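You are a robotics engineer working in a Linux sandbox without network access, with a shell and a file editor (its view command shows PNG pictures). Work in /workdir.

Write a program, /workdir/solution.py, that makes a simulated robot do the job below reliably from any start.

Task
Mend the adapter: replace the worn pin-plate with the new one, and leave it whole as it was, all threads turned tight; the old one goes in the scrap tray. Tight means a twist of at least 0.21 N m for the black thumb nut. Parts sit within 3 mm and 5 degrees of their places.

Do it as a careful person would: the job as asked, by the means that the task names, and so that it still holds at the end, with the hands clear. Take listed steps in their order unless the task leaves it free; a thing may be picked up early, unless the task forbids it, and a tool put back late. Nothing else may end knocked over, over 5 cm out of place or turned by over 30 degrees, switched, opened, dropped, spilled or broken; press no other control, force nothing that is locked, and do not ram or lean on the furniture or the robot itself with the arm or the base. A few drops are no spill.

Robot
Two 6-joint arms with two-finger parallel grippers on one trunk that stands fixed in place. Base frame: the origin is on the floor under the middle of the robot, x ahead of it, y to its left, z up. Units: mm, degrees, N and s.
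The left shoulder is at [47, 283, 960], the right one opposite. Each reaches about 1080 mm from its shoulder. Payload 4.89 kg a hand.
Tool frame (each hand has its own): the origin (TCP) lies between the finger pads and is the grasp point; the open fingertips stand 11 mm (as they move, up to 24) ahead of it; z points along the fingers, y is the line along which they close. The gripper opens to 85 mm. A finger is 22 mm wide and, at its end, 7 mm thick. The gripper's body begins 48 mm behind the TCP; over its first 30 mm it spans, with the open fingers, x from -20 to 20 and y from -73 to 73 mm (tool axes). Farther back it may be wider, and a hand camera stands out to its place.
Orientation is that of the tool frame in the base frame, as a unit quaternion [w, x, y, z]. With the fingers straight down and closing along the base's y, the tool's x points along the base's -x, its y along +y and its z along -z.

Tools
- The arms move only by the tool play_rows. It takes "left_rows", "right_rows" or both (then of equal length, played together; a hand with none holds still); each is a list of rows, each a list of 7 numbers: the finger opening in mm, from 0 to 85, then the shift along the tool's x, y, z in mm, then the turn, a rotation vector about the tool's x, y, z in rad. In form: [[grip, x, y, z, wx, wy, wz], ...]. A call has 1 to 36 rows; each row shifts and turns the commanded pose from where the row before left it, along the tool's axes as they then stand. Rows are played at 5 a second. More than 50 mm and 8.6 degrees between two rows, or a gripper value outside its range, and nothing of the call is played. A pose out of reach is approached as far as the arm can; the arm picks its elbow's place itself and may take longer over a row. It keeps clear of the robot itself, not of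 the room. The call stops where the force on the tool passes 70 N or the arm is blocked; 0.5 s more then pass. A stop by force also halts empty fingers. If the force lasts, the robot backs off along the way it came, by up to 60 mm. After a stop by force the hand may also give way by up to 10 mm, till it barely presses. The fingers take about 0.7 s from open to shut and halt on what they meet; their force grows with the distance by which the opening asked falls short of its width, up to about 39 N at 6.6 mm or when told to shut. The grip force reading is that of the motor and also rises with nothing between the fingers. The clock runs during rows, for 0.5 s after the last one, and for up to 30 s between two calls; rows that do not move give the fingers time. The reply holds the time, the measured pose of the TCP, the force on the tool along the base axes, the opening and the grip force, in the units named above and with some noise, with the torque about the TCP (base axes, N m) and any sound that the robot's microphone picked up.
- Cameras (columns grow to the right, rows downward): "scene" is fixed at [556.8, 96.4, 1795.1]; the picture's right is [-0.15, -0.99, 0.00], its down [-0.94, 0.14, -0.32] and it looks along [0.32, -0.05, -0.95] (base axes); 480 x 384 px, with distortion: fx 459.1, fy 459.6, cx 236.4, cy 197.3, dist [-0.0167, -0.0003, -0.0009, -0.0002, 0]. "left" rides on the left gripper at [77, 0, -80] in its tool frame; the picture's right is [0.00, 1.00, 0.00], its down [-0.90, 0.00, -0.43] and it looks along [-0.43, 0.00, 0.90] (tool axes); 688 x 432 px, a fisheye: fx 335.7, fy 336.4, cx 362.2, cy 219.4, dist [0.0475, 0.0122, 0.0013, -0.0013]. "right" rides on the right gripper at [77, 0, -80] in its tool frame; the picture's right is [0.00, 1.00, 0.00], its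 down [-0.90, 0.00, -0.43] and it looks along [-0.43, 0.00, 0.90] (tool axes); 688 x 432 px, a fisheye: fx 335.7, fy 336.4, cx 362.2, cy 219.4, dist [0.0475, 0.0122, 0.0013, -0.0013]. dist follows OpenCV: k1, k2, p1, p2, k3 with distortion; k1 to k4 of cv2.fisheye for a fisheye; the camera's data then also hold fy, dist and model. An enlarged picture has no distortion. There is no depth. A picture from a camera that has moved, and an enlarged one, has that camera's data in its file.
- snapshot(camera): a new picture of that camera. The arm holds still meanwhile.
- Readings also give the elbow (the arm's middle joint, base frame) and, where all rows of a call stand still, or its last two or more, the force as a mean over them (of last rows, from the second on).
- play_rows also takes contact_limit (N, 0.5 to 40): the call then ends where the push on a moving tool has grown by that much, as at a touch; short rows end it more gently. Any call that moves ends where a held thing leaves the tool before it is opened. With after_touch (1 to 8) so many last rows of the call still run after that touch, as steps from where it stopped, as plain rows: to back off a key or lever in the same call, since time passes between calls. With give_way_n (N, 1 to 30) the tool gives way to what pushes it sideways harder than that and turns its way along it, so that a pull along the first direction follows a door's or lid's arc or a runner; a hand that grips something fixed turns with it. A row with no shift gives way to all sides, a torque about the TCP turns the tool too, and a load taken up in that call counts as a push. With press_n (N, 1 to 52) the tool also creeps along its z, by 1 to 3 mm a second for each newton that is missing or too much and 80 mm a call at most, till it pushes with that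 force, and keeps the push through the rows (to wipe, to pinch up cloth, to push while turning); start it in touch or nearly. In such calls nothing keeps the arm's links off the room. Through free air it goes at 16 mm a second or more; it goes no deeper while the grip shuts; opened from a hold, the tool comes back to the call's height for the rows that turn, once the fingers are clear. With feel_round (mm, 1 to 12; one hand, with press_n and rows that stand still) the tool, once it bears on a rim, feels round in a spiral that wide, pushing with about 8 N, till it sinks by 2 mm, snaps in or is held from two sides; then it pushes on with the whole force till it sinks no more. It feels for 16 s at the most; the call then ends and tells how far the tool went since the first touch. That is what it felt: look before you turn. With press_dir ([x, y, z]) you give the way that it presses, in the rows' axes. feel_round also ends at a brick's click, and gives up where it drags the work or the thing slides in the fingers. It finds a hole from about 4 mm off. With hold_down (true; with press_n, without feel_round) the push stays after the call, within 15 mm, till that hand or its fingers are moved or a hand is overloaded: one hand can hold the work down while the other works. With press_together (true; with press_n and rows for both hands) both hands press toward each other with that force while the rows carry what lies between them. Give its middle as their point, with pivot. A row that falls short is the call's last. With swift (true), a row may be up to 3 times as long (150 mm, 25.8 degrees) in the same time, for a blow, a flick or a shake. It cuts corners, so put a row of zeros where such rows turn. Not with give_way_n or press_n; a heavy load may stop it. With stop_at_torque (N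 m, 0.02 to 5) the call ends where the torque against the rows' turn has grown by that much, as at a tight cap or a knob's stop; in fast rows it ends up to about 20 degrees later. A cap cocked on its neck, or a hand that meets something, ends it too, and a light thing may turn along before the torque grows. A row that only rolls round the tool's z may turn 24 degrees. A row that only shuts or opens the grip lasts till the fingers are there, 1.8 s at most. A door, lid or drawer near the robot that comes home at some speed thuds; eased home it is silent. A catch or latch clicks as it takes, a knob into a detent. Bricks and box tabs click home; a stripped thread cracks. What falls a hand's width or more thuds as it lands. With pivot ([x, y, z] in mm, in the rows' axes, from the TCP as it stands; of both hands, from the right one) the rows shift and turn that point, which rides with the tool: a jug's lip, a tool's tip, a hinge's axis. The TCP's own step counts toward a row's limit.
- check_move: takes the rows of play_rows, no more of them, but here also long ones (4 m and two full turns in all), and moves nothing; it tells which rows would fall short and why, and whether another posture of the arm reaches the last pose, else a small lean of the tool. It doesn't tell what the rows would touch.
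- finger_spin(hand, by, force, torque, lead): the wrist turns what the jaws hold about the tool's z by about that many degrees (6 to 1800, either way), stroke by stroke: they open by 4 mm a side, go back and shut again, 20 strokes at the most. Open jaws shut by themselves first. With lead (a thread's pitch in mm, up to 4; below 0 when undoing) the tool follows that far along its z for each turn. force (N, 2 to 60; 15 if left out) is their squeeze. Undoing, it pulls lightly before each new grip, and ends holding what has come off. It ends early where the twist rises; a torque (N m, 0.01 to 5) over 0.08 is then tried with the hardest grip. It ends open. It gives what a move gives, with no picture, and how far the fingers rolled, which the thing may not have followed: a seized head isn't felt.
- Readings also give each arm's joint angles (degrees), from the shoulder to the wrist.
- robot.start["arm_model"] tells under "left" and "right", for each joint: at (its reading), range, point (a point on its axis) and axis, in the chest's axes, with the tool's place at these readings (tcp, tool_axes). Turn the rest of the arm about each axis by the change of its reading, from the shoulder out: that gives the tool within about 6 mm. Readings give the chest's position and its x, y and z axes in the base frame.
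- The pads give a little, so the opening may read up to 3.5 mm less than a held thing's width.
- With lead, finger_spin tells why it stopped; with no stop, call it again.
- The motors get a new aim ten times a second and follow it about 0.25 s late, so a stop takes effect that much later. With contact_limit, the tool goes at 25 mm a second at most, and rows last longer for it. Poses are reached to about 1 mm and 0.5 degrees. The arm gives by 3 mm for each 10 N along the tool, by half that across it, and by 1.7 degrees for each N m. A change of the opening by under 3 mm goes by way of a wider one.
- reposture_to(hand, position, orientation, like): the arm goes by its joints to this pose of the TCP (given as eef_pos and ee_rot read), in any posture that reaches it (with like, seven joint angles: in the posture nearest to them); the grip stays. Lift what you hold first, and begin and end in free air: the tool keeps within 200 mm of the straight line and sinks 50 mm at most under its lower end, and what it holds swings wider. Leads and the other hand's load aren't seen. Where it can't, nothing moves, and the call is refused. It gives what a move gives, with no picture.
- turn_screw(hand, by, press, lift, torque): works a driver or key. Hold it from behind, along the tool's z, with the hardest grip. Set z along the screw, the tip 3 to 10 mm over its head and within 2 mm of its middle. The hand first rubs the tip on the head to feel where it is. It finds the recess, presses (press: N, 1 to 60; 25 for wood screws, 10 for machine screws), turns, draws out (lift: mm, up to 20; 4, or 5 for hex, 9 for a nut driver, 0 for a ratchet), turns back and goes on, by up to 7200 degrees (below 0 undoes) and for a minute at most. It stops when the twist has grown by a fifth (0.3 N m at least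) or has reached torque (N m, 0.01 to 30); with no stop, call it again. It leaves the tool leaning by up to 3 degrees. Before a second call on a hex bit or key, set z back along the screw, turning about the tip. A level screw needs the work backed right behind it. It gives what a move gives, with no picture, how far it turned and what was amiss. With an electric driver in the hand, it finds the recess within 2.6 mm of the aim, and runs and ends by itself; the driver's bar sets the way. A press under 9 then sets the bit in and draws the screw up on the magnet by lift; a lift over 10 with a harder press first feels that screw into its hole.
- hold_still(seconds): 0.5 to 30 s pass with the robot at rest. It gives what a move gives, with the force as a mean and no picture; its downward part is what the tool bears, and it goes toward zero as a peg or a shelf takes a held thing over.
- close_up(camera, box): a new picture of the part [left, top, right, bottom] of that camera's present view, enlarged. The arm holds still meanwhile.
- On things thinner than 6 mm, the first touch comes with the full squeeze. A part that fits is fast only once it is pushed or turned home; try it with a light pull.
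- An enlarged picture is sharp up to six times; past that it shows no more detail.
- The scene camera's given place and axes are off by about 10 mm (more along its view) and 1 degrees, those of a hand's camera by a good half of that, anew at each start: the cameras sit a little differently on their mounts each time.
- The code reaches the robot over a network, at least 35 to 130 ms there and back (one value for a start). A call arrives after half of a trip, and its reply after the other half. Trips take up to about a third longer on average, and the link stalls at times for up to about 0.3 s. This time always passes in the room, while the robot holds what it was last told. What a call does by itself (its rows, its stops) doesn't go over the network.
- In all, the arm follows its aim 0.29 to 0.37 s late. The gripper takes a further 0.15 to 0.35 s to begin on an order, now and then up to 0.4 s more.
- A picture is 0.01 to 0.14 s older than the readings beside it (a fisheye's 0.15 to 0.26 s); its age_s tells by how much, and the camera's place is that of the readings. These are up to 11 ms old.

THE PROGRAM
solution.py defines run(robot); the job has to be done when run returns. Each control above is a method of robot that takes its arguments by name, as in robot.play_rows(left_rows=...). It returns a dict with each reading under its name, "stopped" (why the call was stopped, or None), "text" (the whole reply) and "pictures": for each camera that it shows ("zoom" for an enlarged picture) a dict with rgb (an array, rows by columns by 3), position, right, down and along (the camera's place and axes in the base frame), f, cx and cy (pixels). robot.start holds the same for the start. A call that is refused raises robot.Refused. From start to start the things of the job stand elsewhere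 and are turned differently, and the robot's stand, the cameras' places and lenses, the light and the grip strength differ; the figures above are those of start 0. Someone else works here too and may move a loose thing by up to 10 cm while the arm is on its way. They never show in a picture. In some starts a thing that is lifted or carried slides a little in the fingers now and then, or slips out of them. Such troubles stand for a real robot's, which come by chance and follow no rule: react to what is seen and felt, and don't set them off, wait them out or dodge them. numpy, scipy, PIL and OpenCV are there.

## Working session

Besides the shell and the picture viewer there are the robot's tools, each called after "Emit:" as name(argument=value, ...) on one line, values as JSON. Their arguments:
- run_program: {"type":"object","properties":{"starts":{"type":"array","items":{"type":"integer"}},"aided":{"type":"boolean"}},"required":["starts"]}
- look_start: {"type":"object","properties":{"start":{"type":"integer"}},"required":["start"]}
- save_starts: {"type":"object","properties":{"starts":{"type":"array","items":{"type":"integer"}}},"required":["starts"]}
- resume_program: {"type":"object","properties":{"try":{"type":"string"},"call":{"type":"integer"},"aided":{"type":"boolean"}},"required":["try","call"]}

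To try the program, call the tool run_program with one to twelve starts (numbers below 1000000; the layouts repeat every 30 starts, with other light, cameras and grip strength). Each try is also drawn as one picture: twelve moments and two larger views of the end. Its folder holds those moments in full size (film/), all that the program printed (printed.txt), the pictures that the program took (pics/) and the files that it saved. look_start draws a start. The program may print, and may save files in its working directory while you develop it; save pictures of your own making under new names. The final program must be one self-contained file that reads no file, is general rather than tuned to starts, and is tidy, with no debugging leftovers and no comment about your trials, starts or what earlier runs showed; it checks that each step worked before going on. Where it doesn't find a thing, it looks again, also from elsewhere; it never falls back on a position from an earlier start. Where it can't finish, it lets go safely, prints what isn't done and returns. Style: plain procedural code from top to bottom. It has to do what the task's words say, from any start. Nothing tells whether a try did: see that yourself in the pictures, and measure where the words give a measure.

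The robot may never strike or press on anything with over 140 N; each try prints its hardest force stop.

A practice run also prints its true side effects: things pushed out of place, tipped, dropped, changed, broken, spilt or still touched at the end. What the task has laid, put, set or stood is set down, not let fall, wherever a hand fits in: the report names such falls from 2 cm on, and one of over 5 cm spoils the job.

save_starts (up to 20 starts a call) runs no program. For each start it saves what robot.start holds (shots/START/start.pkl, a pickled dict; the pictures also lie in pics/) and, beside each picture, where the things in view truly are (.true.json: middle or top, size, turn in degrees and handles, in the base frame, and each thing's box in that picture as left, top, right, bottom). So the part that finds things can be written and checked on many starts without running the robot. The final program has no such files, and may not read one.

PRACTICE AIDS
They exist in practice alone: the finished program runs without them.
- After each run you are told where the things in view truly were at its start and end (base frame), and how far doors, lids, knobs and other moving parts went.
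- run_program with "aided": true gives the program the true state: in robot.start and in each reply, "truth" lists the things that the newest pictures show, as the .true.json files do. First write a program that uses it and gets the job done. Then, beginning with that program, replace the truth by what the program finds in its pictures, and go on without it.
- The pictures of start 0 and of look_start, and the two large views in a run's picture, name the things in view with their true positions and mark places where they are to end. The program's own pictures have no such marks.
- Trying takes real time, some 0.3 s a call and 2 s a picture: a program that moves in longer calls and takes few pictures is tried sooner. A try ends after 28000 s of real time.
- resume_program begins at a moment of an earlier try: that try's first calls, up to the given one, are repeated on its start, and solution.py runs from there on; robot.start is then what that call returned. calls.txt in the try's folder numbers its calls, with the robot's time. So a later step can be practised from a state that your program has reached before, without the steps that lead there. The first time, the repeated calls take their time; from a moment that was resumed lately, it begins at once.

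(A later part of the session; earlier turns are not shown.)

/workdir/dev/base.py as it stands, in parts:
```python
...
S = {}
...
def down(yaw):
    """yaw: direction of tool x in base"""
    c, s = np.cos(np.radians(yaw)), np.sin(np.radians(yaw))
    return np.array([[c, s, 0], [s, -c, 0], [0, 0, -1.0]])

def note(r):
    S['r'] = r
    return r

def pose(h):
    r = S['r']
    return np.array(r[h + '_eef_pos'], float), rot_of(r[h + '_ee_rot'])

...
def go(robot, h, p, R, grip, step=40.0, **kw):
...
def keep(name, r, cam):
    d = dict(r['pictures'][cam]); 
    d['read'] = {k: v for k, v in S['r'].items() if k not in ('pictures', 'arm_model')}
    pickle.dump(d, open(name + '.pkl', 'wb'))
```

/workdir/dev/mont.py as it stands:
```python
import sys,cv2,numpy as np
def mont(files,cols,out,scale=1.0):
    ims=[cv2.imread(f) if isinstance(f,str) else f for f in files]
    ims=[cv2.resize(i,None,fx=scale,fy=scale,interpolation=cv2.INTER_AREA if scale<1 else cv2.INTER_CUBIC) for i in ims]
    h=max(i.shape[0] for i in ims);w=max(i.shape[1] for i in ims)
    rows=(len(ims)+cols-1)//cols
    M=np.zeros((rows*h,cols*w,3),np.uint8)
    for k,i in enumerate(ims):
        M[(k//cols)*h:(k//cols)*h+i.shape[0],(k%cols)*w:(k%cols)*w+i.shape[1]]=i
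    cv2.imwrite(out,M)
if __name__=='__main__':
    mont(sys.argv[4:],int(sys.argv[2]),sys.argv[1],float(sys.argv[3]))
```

View /workdir/dev/m1.png

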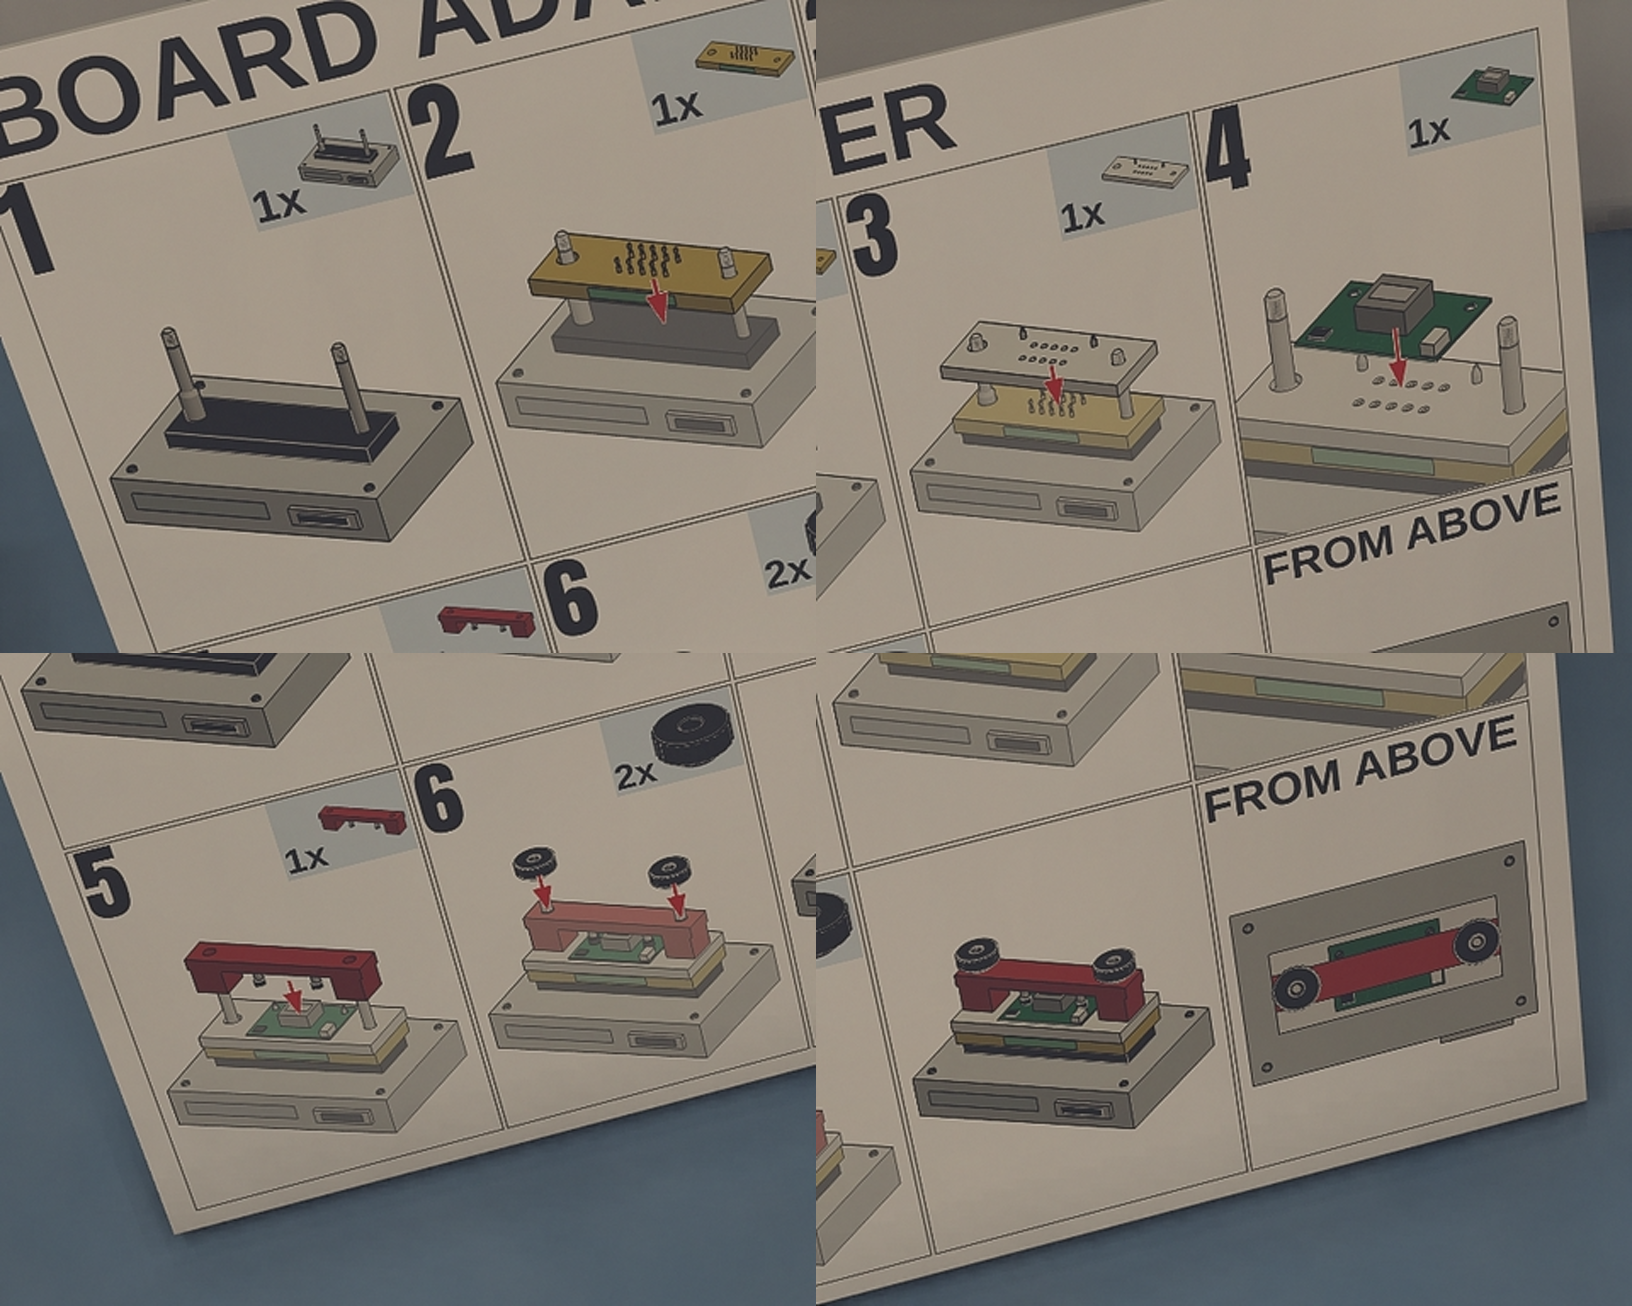

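View /workdir/dev/m2.png

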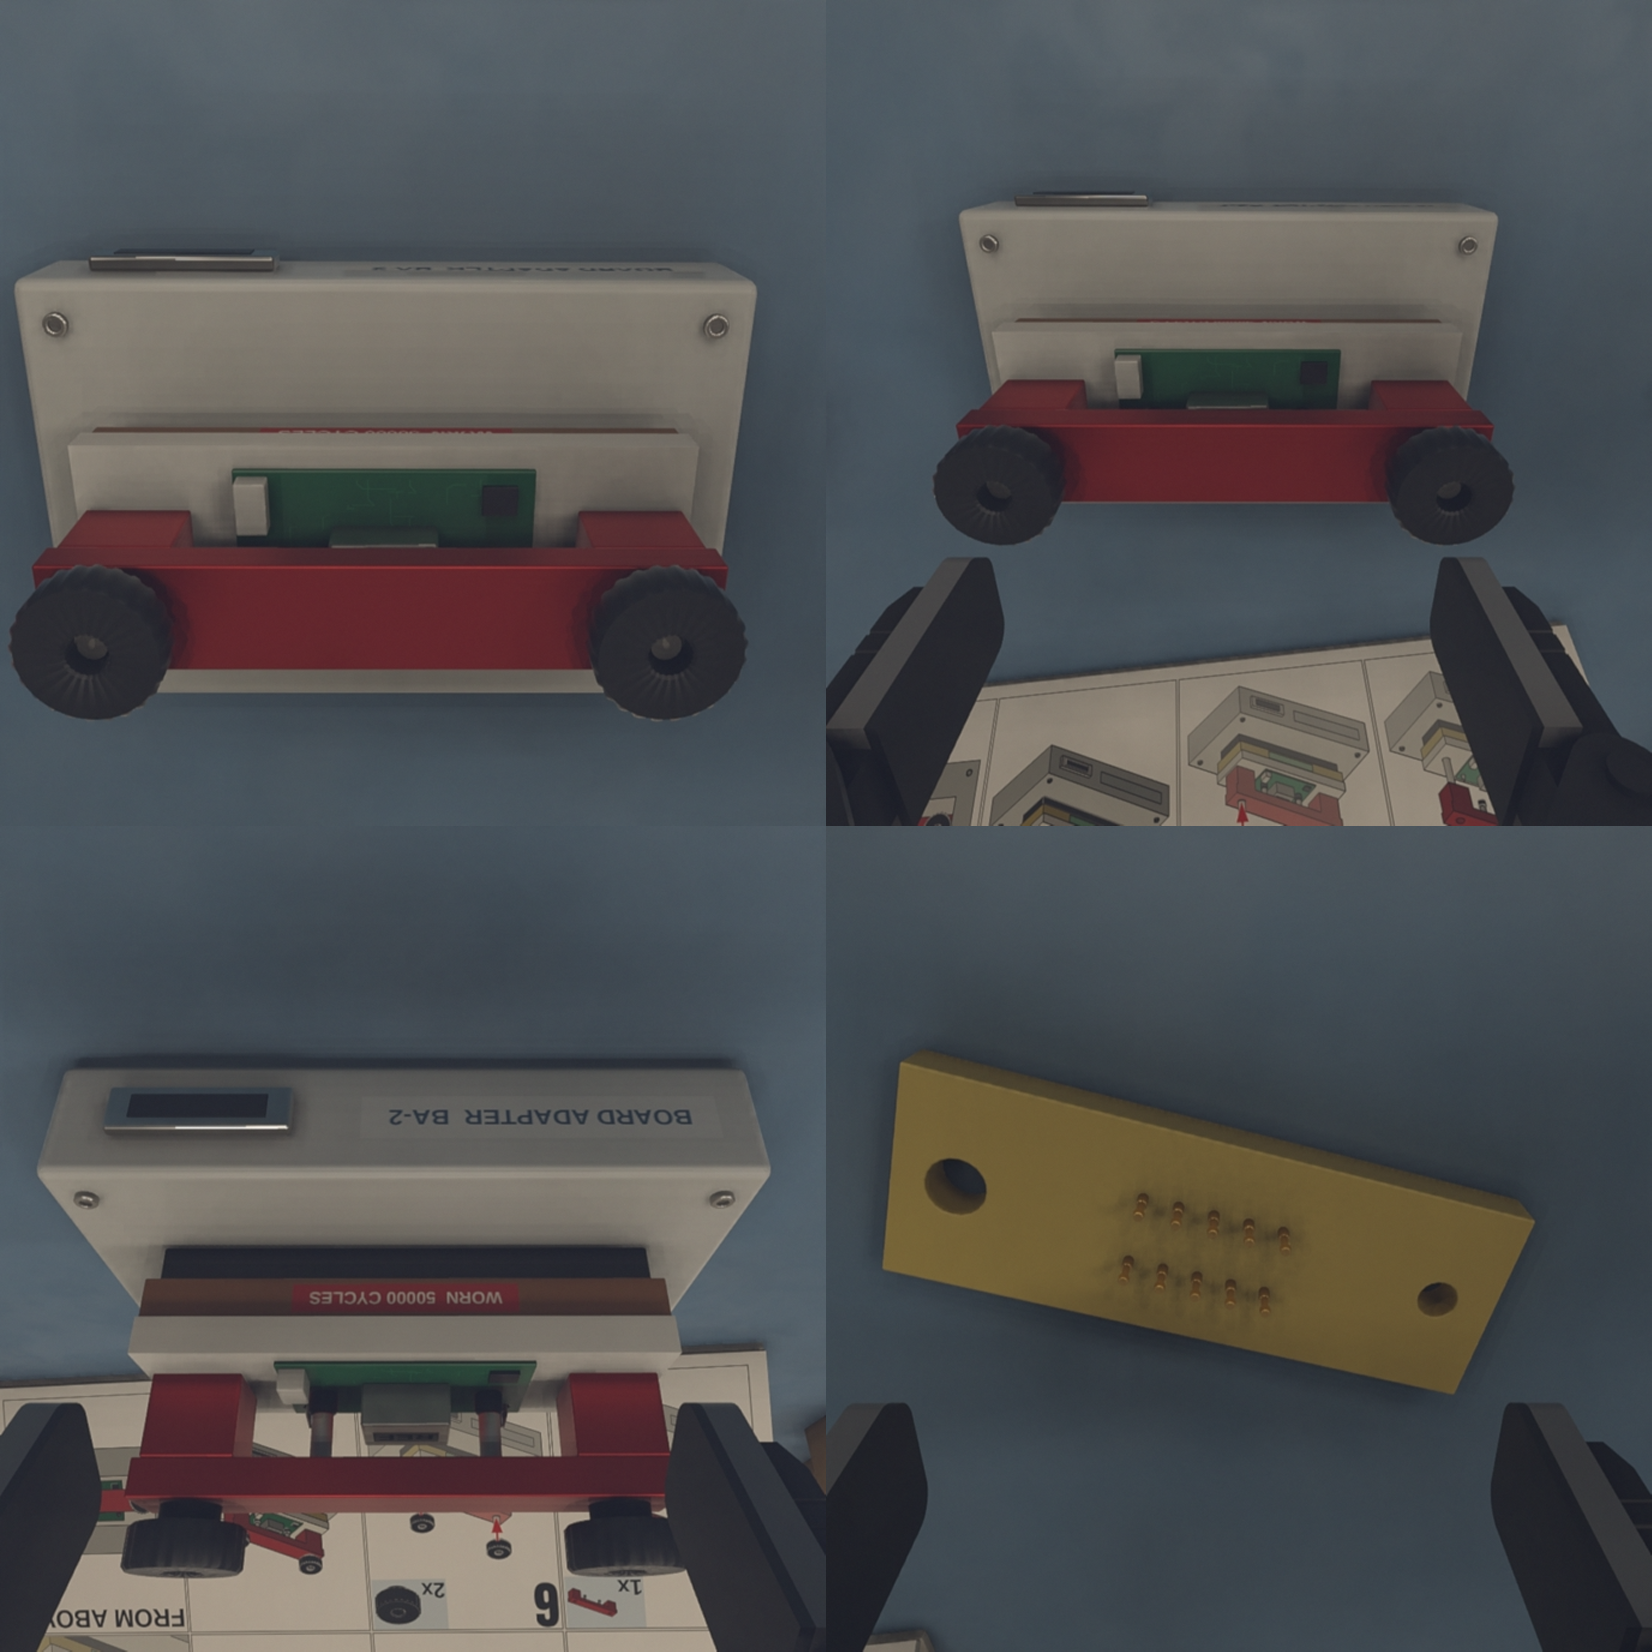

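View /workdir/dev/m3.png

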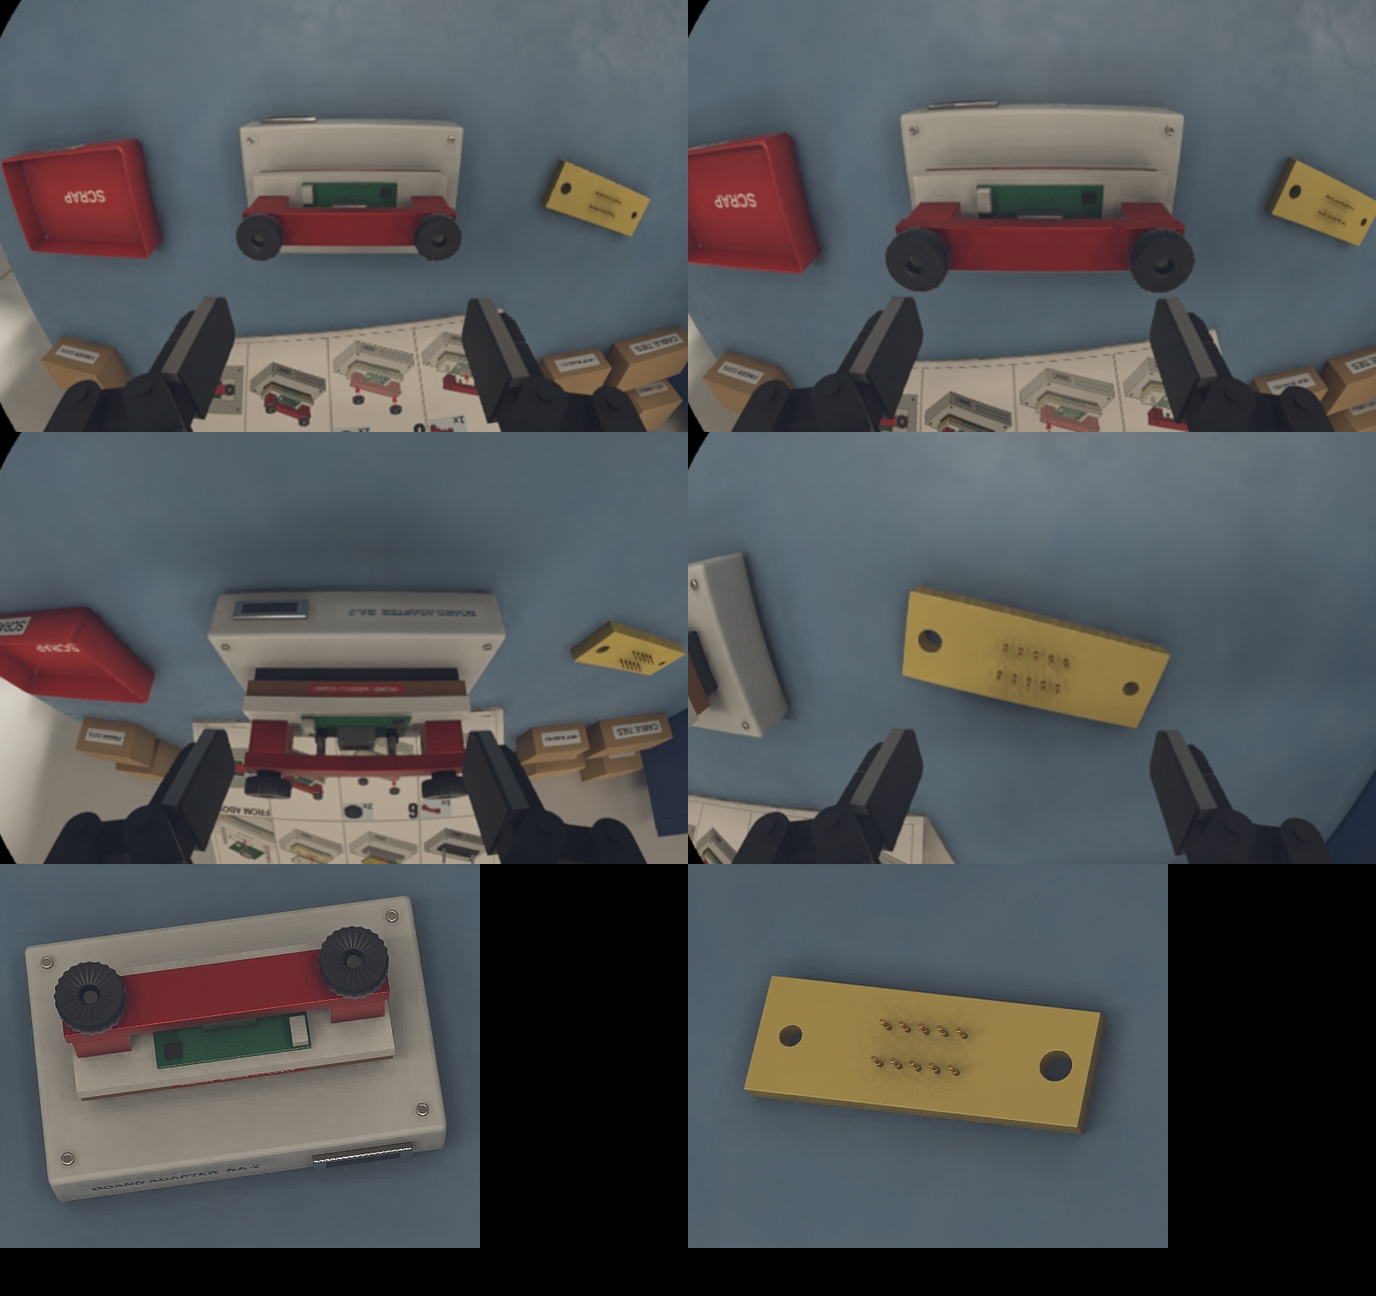

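```bash
cd /workdir && cat >> dev/base.py <<'E'

def brief(tag, h='left'):
    r = S['r']; p, R = pose(h)
    extra = [l for l in r['text'].split('\n') if not l.startswith(('left_', 'right_', 'chest', 'time', 'left joints', 'right joints'))]
    print(tag, 't', r['time'], p, 'yaw %.2f' % np.degrees(np.arctan2(R[1,0], R[0,0])), 'z', np.round(R[:2,2],4), 'F', r[h+'_ft_force'], 'M', r[h+'_moment'], 'w', r[h+'_width'], r[h+'_gripper_force'], r['stopped'], extra)

def settle(robot, h, p, R, grip, n=3, tol=0.2, verbose=False):
    for i in range(n):
        note(robot.hold_still(seconds=0.5))
        if verbose: brief('  settle', h)
        p0, R0 = pose(h)
        if np.linalg.norm(p0 - p) < tol and np.degrees(Rot.from_matrix(R0.T @ R).magnitude()) < 0.2: return
        go(robot, h, p, R, grip)
        if verbose: brief('  moved', h)

def truth(robot, names=None):
    r = robot.snapshot(camera='left')
    for t in r.get('truth', []):
        if 'carton' in t['name'] or 'leaflet' in t['name']: continue
        if names is None or any(n in t['name'] for n in names):
            print('   T', t['name'], t.get('centre', t.get('top')), t['yaw'], t.get('tilt'), t.get('foot_top_z'))
    return r
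E
cat dev/base.py > solution.py; cat >> solution.py <<'E'

def run(robot):
    note(robot.start)
    k = 0
    for p, yaw in (([870,105,940],180),([860,105,940],135),([860,85,940],90),([860,125,940],270),([860,105,940],225),([860,105,900],180)):
        go(robot, 'left', p, down(yaw), 85); brief('go %s %s' % (p, yaw))
        settle(robot, 'left', np.array(p), down(yaw), 85, verbose=k<3)
        note(robot.hold_still(seconds=0.5)); brief('view')
        r = robot.snapshot(camera='left'); keep('v%d' % k, r, 'left')
        r = robot.close_up(camera='left', box=[212,40,512,340]); keep('v%d_z' % k, r, 'zoom')
        k += 1
    go(robot, 'left', [885,161,900], down(180), 50)
    settle(robot, 'left', np.array([885,161,900]), down(180), 50)
    r = robot.close_up(camera='left', box=[262,200,462,400]); keep('n0_z', r, 'zoom')
    go(robot, 'left', [885,161,871], down(180), 50, step=10)
    settle(robot, 'left', np.array([885,161,871]), down(180), 50, verbose=True)
    r = robot.close_up(camera='left', box=[262,230,462,430]); keep('n1_z', r, 'zoom')
    for i in range(8):
        r = note(robot.finger_spin(hand='left', by=-720, force=15, torque=0.8, lead=-1.25)); brief('spin')
        truth(robot, ['nut'])
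        if r['left_width'] < 32: break
    r = robot.close_up(camera='left', box=[262,230,462,430]); keep('n2_z', r, 'zoom')
E
```

```text
(no output)
```

Emit:
run_program(starts=[0], aided=true)

```text
start 0: the program ran to its end; ended at 279 s after 83 calls; force stops 0; side effects: ad nut0 is still touched; picture: runs/004_start0/film.png
truly, at the start (base frame, mm): pin-plate middle [900.0, 374.0, 751.0], turned 75.0 degrees; white guide plate middle [885.0, 105.0, 811.0], turned -90.0 degrees; green reference board middle [885.0, 105.0, 819.0], turned -90.0 degrees; red hold-down bridge middle [885.0, 105.0, 828.0], turned -90.0 degrees; black thumb nut middle [885.0, 161.0, 852.0], turned -90.0 degrees; black thumb nut middle [885.0, 49.0, 852.0], turned -90.0 degrees; worn pin-plate middle [885.0, 105.0, 801.0], turned -90.0 degrees; scrap tray top [895.0, -205.0, 744.0], turned -90.0 degrees
truly, at the end (base frame, mm): pin-plate middle [900.0, 374.0, 751.0], turned 75.0 degrees; white guide plate middle [885.0, 105.0, 811.0], turned -90.0 degrees; green reference board middle [885.0, 105.0, 819.0], turned -90.0 degrees; red hold-down bridge middle [885.0, 105.0, 828.0], turned -90.0 degrees; black thumb nut middle [885.0, 161.0, 864.0], turned -88.0 degrees; black thumb nut middle [885.0, 49.0, 852.0], turned -90.0 degrees; worn pin-plate middle [885.0, 105.0, 801.0], turned -90.0 degrees; scrap tray top [895.0, -205.0, 744.0], turned -90.0 degrees; adapter base middle [883.0, 105.0, 798.0], turned -90.0 degrees; adapter leaflet middle [1165.0, 88.0, 873.0], turned -82.0 degrees; scrap tray middle [895.0, -205.0, 757.0], turned -90.0 degrees; carton of heat sleeves middle [1175.0, 425.0, 762.0], turned -88.0 degrees
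0 t 33.6 [859.7 126.7 939.1] yaw -89.68 z [0.0014 0.0014] F [-0.1, -1.1, -0.4] M [-0.05, -0.01, -0.01] w 84.9 0.0 None []
view t 40.5 [860.2 124.1 939.2] yaw -89.84 z [0.0014 0.0014] F [-0.1, -0.1, 0.5] M [0.03, 0.02, -0.04] w 84.9 0.1 None []
go [860, 105, 940] 225 t 42.6 [860.3 104.6 939.7] yaw -135.44 z [ 0.0026 -0.0011] F [0.4, -0.8, 0.2] M [-0.01, 0.01, -0.02] w 84.9 0.1 None []
view t 49.5 [859.4 105.  940.3] yaw -134.82 z [0.0063 0.0005] F [-0.3, -0.1, -0.1] M [0.01, -0.02, 0.03] w 84.9 0.1 None []
go [860, 105, 900] 180 t 51.6 [860.5 106.  900.5] yaw 179.77 z [-0.002  0.002] F [-0.1, 0.2, 0.3] M [0.02, -0.02, 0.03] w 84.9 0.1 None []
view t 58.6 [860.  105.1 899.8] yaw -179.66 z [ 0.002 -0.004] F [0.5, 0.3, -0.2] M [-0.04, -0.02, 0.0] w 84.9 0.1 None []
  settle t 68.2 [885.9 161.8 870.5] yaw -179.89 z [ 0.    -0.002] F [-1.2, 1.0, -0.3] M [0.0, -0.01, -0.03] w 50.5 0.1 None []
  moved t 69.1 [884.9 161.1 871.5] yaw -179.89 z [ 0.    -0.002] F [0.4, -0.6, -0.1] M [-0.04, -0.03, 0.01] w 50.5 0.0 None []
  settle t 70.2 [884.9 161.1 871.5] yaw -179.89 z [ 0.    -0.002] F [0.1, 0.7, 0.3] M [-0.03, 0.0, 0.03] w 50.5 0.2 None []
  moved t 71.1 [884.9 161.  870.5] yaw -179.89 z [-0.002 -0.002] F [0.3, -1.1, 0.6] M [0.01, 0.01, -0.02] w 50.5 0.1 None []
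  settle t 72.2 [884.9 161.  870.5] yaw -179.89 z [ 0.    -0.002] F [0.0, -0.3, -0.2] M [0.03, 0.03, 0.02] w 50.5 0.1 None []
  moved t 73.1 [884.8 160.8 871.2] yaw 179.66 z [0.    0.006] F [-0.3, 0.2, -0.2] M [0.06, 0.0, -0.02] w 50.5 0.1 None []
spin t 140.4 [885.2 160.7 873.8] yaw 179.77 z [-0.006  0.016] F [-1.1, 0.1, -0.3] M [0.01, -0.01, -0.01] w 44.8 0.0 None ['fingers rolled: -720.0', 'strokes: 6']
   T black thumb nut [885.0, 161.0, 854.0] -90.0 0 [846.0, 862.0]
   T black thumb nut [885.0, 49.0, 852.0] -90.0 0 [844.0, 860.0]
spin t 210.8 [885.3 160.8 876.4] yaw 179.77 z [-0.008  0.012] F [0.3, -0.1, -0.4] M [-0.02, 0.03, 0.01] w 44.8 0.1 None ['fingers rolled: -720.0', 'strokes: 6']
   T black thumb nut [885.0, 161.0, 857.0] -89.0 0 [849.0, 865.0]
   T black thumb nut [885.0, 49.0, 852.0] -90.0 0 [844.0, 860.0]
spin t 278.4 [884.7 160.6 883.4] yaw 179.67 z [-0.0119  0.026 ] F [-0.3, -0.4, 0.2] M [-0.02, -0.01, 0.0] w 30.1 38.7 it has come off its thread and is still held ['fingers rolled: -720.0', 'strokes: 6', 'stopped: it has come off its thread and is still held']
   T black thumb nut [885.0, 161.0, 864.0] -88.0 1 [856.0, 872.0]
   T black thumb nut [885.0, 49.0, 852.0] -90.0 0 [844.0, 860.0]
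```

```bash
cd /workdir; head -30 runs/004_start0/printed.txt; P=runs/004_start0/pics; ls $P | grep zoom.png; python3 dev/mont.py dev/m1.png 3 0.8 $P/*_zoom.png
```

```text
go [870, 105, 940] 180 t 2.9 [867.8 106.3 938.8] yaw -180.00 z [-0.002  0.002] F [0.6, -0.5, -0.4] M [0.03, 0.03, -0.03] w 84.9 0.0 None []
  settle t 4.0 [867.8 106.7 938.8] yaw 180.00 z [0. 0.] F [0.5, -0.1, 0.7] M [0.02, 0.01, -0.03] w 84.9 0.0 None []
  moved t 4.9 [870.5 104.2 940.6] yaw 180.00 z [0. 0.] F [-0.1, 0.8, 0.2] M [0.02, 0.01, 0.02] w 84.9 0.0 None []
  settle t 6.0 [870.6 104.3 940.9] yaw 180.00 z [0. 0.] F [0.2, -0.2, -0.7] M [0.02, 0.01, -0.01] w 84.9 0.1 None []
  moved t 6.9 [870.5 105.4 939.7] yaw 180.00 z [0. 0.] F [0.6, 0.0, -0.4] M [0.01, -0.02, -0.02] w 84.9 0.1 None []
  settle t 7.9 [870.4 105.4 939.7] yaw 180.00 z [0. 0.] F [0.4, 0.2, 1.1] M [0.03, -0.02, 0.0] w 84.9 0.0 None []
  moved t 8.8 [870.6 104.3 940.5] yaw 180.00 z [0. 0.] F [-0.5, 0.4, -0.3] M [0.01, -0.01, 0.02] w 84.9 0.0 None []
view t 9.9 [870.7 104.4 940.5] yaw 180.00 z [0. 0.] F [0.1, -0.2, 0.3] M [0.02, -0.01, -0.01] w 84.9 0.1 None []
go [860, 105, 940] 135 t 12.0 [859.7 105.2 939.4] yaw 134.82 z [-0.0008 -0.0018] F [-0.6, -0.6, 0.6] M [-0.01, 0.0, -0.01] w 84.9 0.0 None []
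  settle t 13.0 [859.7 105.2 939.7] yaw 134.87 z [-0.0008 -0.0018] F [0.9, 0.3, -0.2] M [-0.01, 0.02, 0.0] w 84.9 0.0 None []
  moved t 13.9 [860.6 104.7 939.5] yaw 134.87 z [-0.0008 -0.0018] F [0.5, -0.5, -0.1] M [0.02, 0.0, 0.0] w 84.9 0.1 None []
  settle t 15.1 [860.6 104.7 939.8] yaw 134.87 z [-0.0008 -0.0018] F [0.5, 0.2, -0.1] M [-0.04, 0.02, 0.02] w 84.9 0.0 None []
  moved t 16.0 [859.5 104.9 939.7] yaw 135.44 z [0.0004 0.0063] F [0.3, 0.1, -0.6] M [-0.01, 0.03, 0.02] w 84.9 0.2 None []
  settle t 17.1 [859.6 104.8 940. ] yaw 135.33 z [0.0023 0.0055] F [-0.3, -0.2, -0.2] M [0.01, -0.01, -0.01] w 84.9 0.1 None []
  moved t 18.0 [859.6 104.9 940.1] yaw 134.82 z [ 0.0011 -0.0026] F [0.1, -0.7, -0.4] M [0.04, -0.03, 0.0] w 84.9 0.0 None []
view t 19.0 [859.6 105.  940. ] yaw 134.82 z [ 0.0011 -0.0026] F [0.2, 0.8, -1.2] M [-0.02, 0.0, 0.01] w 84.9 0.1 None []
go [860, 85, 940] 90 t 21.1 [860.6  84.4 940. ] yaw 90.08 z [-0.0042 -0.0014] F [0.2, 0.4, -0.5] M [0.0, 0.0, 0.02] w 84.9 0.0 None []
  settle t 22.2 [860.5  84.4 940.2] yaw 90.16 z [-0.0042 -0.0014] F [0.5, 0.3, 0.3] M [0.02, 0.02, 0.0] w 84.9 0.1 None []
  moved t 23.1 [860.   85.5 940.1] yaw 90.16 z [-0.0014 -0.0014] F [0.0, -0.5, 0.2] M [-0.02, 0.0, 0.02] w 84.9 0.0 None []
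  settle t 24.1 [860.   85.6 940.1] yaw 90.16 z [-0.0042 -0.0014] F [0.5, -0.3, 0.6] M [0.01, -0.02, 0.0] w 84.9 0.0 None []
  moved t 25.1 [860.2  84.4 940.8] yaw 89.68 z [0.0071 0.0042] F [0.3, -0.6, 0.1] M [-0.02, -0.01, 0.01] w 84.9 0.1 None []
  settle t 26.1 [860.2  84.5 940.7] yaw 89.68 z [0.0071 0.0042] F [0.1, -1.0, -0.8] M [0.04, -0.01, -0.01] w 84.9 0.1 None []
  moved t 27.0 [860.1  84.3 939.8] yaw 90.16 z [-0.0014 -0.0014] F [-0.5, 0.0, -0.1] M [0.0, -0.02, 0.01] w 84.9 0.1 None []
view t 28.1 [860.1  84.4 939.9] yaw 90.16 z [-0.0042 -0.0014] F [1.0, -0.4, -0.4] M [-0.04, 0.01, -0.02] w 84.9 0.1 None []
go [860, 125, 940] 270 t 33.6 [859.7 126.7 939.1] yaw -89.68 z [0.0014 0.0014] F [-0.1, -1.1, -0.4] M [-0.05, -0.01, -0.01] w 84.9 0.0 None []
view t 40.5 [860.2 124.1 939.2] yaw -89.84 z [0.0014 0.0014] F [-0.1, -0.1, 0.5] M [0.03, 0.02, -0.04] w 84.9 0.1 None []
go [860, 105, 940] 225 t 42.6 [860.3 104.6 939.7] yaw -135.44 z [ 0.0026 -0.0011] F [0.4, -0.8, 0.2] M [-0.01, 0.01, -0.02] w 84.9 0.1 None []
view t 49.5 [859.4 105.  940.3] yaw -134.82 z [0.0063 0.0005] F [-0.3, -0.1, -0.1] M [0.01, -0.02, 0.03] w 84.9 0.1 None []
go [860, 105, 900] 180 t 51.6 [860.5 106.  900.5] yaw 179.77 z [-0.002  0.002] F [-0.1, 0.2, 0.3] M [0.02, -0.02, 0.03] w 84.9 0.1 None []
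view t 58.6 [860.  105.1 899.8] yaw -179.66 z [ 0.002 -0.004] F [0.5, 0.3, -0.2] M [-0.04, -0.02, 0.0] w 84.9 0.1 None []
011_zoom.png
023_zoom.png
035_zoom.png
047_zoom.png
059_zoom.png
070_zoom.png
080_zoom.png
089_zoom.png
099_zoom.png
```

View /workdir/dev/m1.png

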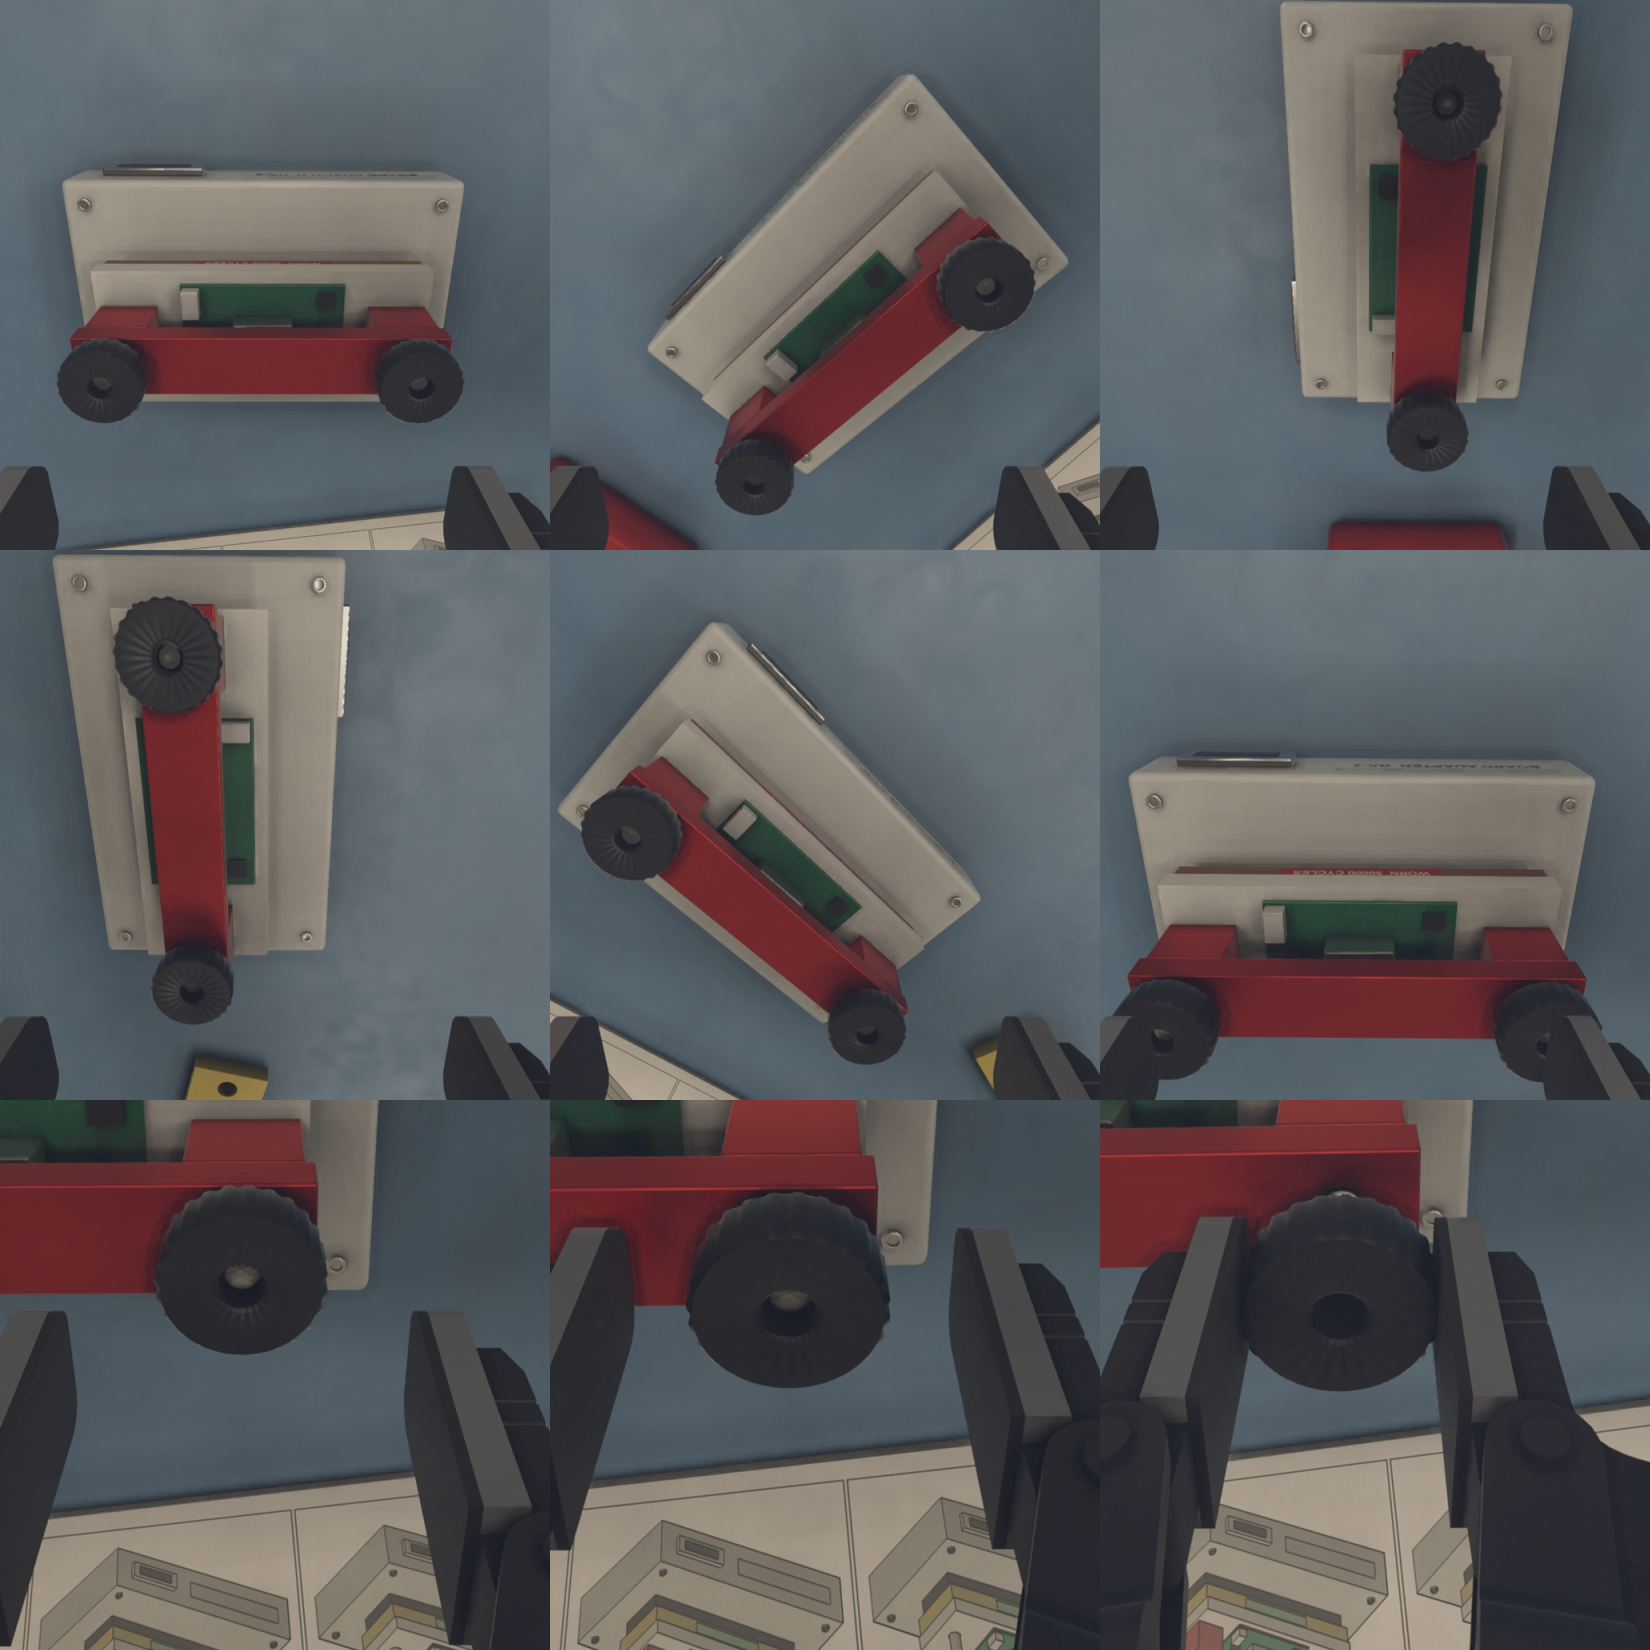

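```bash
cd /workdir && cat dev/base.py > solution.py; cat >> solution.py <<'E'

def run(robot):
    import time
    t0 = time.time()
    note(robot.start)
    def step(d, tag, w=(0,0,0), n=1, still=2, **kw):
        p, R = pose('left')
        row = [50.0] + list(map(float, R0.T @ np.array(d, float) / n)) + list(map(float, R0.T @ np.radians(w) / n))
        r = note(robot.play_rows(left_rows=[row]*n + [[50,0,0,0,0,0,0]]*still, **kw))
        q, Q = pose('left')
        print(tag, d, w, '->', np.round(q - p, 1), q, np.round(np.degrees(Rot.from_matrix(Q @ R0.T).as_rotvec()),2), r['left_joint angles'], r['time'])
    R0 = down(90)
    go(robot, 'left', [800, 250, 900], R0, 50); brief('go')
    for i in range(3): step([0,0,0], 'zero')
    for i in range(8): step([0,.2,0], 'y')
    for i in range(8): step([0,-.2,0], 'y')
    for i in range(4): step([.3,0,0], 'x')
    for i in range(4): step([-.3,0,0], 'x')
    for i in range(3): step([0,2,0], 'y')
    for i in range(3): step([0,-2,0], 'y')
    for i in range(4): step([0,0,-5], 'z')
    for i in range(2): step([0,0,-20], 'z', n=5)
    for i in range(2): step([0,0,20], 'z', n=5)
    for i in range(2): step([0,0,-20], 'zc', n=5, contact_limit=5)
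    for i in range(3): step([0,0,0], 'r', w=(0,0,.2))
    for i in range(3): step([0,0,0], 'r', w=(0,0,-.2))
    print(time.time() - t0)
    print(robot.check_move(left_rows=[[50,0,400,0,0,0,0]]))
    print(robot.check_move(left_rows=[[50,0,40,0,0,0,0]]))
E
```

```text
(no output)
```

Emit:
run_program(starts=[0], aided=true)

```text
start 0: the program ran to its end; ended at 72 s after 52 calls; force stops 0; side effects: none; picture: runs/005_start0/film.png
truly, at the start (base frame, mm): pin-plate middle [900.0, 374.0, 751.0], turned 75.0 degrees; white guide plate middle [885.0, 105.0, 811.0], turned -90.0 degrees; green reference board middle [885.0, 105.0, 819.0], turned -90.0 degrees; red hold-down bridge middle [885.0, 105.0, 828.0], turned -90.0 degrees; black thumb nut middle [885.0, 161.0, 852.0], turned -90.0 degrees; black thumb nut middle [885.0, 49.0, 852.0], turned -90.0 degrees; worn pin-plate middle [885.0, 105.0, 801.0], turned -90.0 degrees; scrap tray top [895.0, -205.0, 744.0], turned -90.0 degrees
truly, at the end (base frame, mm): pin-plate middle [900.0, 374.0, 751.0], turned 75.0 degrees; white guide plate middle [885.0, 105.0, 811.0], turned -90.0 degrees; green reference board middle [885.0, 105.0, 819.0], turned -90.0 degrees; red hold-down bridge middle [885.0, 105.0, 828.0], turned -90.0 degrees; black thumb nut middle [885.0, 161.0, 852.0], turned -90.0 degrees; black thumb nut middle [885.0, 49.0, 852.0], turned -90.0 degrees; worn pin-plate middle [885.0, 105.0, 801.0], turned -90.0 degrees; scrap tray top [895.0, -205.0, 744.0], turned -90.0 degrees; adapter base middle [883.0, 105.0, 798.0], turned -90.0 degrees; adapter leaflet middle [1165.0, 88.0, 873.0], turned -82.0 degrees; carton of heat sleeves middle [1175.0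, 425.0, 762.0], turned -88.0 degrees
umb nut', 'centre': [885.0, 49.0, 852.0], 'size': [30.0, 30.0, 16.0], 'yaw': -90.0, 'tilt': 0, 'foot_top_z': [844.0, 860.0]}, {'name': 'worn pin-plate', 'centre': [885.0, 105.0, 801.0], 'size': [140.0, 50.0, 22.0], 'yaw': -90.0, 'tilt': 0, 'foot_top_z': [790.0, 812.0]}, {'name': 'scrap tray', 'top': [895.0, -205.0, 744.0], 'size': [192.0, 112.0], 'yaw': -90.0}, {'name': 'adapter base', 'centre': [883.0, 105.0, 798.0], 'size': [180.0, 119.0, 115.0], 'yaw': -90.0, 'tilt': 0, 'foot_top_z': [740.0, 855.0]}, {'name': 'adapter leaflet', 'centre': [1165.0, 88.0, 873.0], 'size': [420.0, 193.0, 265.0], 'yaw': -82.0, 'tilt': 0, 'foot_top_z': [740.0, 1005.0]}, {'name': 'carton of heat sleeves', 'centre': [1175.0, 425.0, 762.0], 'size': [100.0, 70.0, 45.0], 'yaw': -88.0, 'tilt': 0, 'foot_top_z': [740.0, 785.0]}], 'pictures': {}}
{'stopped': None, 'text': 'every row is in reach', 'every row is in reach': '', 'truth': [{'name': 'pin-plate', 'centre': [900.0, 374.0, 751.0], 'size': [140.0, 50.0, 22.0], 'yaw': 75.0, 'tilt': 0, 'foot_top_z': [740.0, 762.0]}, {'name': 'white guide plate', 'centre': [885.0, 105.0, 811.0], 'size': [140.0, 54.0, 18.0], 'yaw': -90.0, 'tilt': 0, 'foot_top_z': [802.0, 820.0]}, {'name': 'green reference board', 'centre': [885.0, 105.0, 819.0], 'size': [68.0, 44.0, 14.0], 'yaw': -90.0, 'tilt': 0, 'foot_top_z': [812.0, 826.0]}, {'name': 'red hold-down bridge', 'centre': [885.0, 105.0, 828.0], 'size': [140.0, 24.0, 32.0], 'yaw': -90.0, 'tilt': 0, 'foot_top_z': [812.0, 844.0]}, {'name': 'black thumb nut', 'centre': [885.0, 161.0, 852.0], 'size': [30.0, 30.0, 16.0], 'yaw': -90.0, 'tilt': 0, 'foot_top_z': [844.0, 860.0]}, {'name': 'black thumb nut', 'centre': [885.0, 49.0, 852.0], 'size': [30.0, 30.0, 16.0], 'yaw': -90.0, 'tilt':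 0, 'foot_top_z': [844.0, 860.0]}, {'name': 'worn pin-plate', 'centre': [885.0, 105.0, 801.0], 'size': [140.0, 50.0, 22.0], 'yaw': -90.0, 'tilt': 0, 'foot_top_z': [790.0, 812.0]}, {'name': 'scrap tray', 'top': [895.0, -205.0, 744.0], 'size': [192.0, 112.0], 'yaw': -90.0}, {'name': 'adapter base', 'centre': [883.0, 105.0, 798.0], 'size': [180.0, 119.0, 115.0], 'yaw': -90.0, 'tilt': 0, 'foot_top_z': [740.0, 855.0]}, {'name': 'adapter leaflet', 'centre': [1165.0, 88.0, 873.0], 'size': [420.0, 193.0, 265.0], 'yaw': -82.0, 'tilt': 0, 'foot_top_z': [740.0, 1005.0]}, {'name': 'carton of heat sleeves', 'centre': [1175.0, 425.0, 762.0], 'size': [100.0, 70.0, 45.0], 'yaw': -88.0, 'tilt': 0, 'foot_top_z': [740.0, 785.0]}], 'pictures': {}}
```

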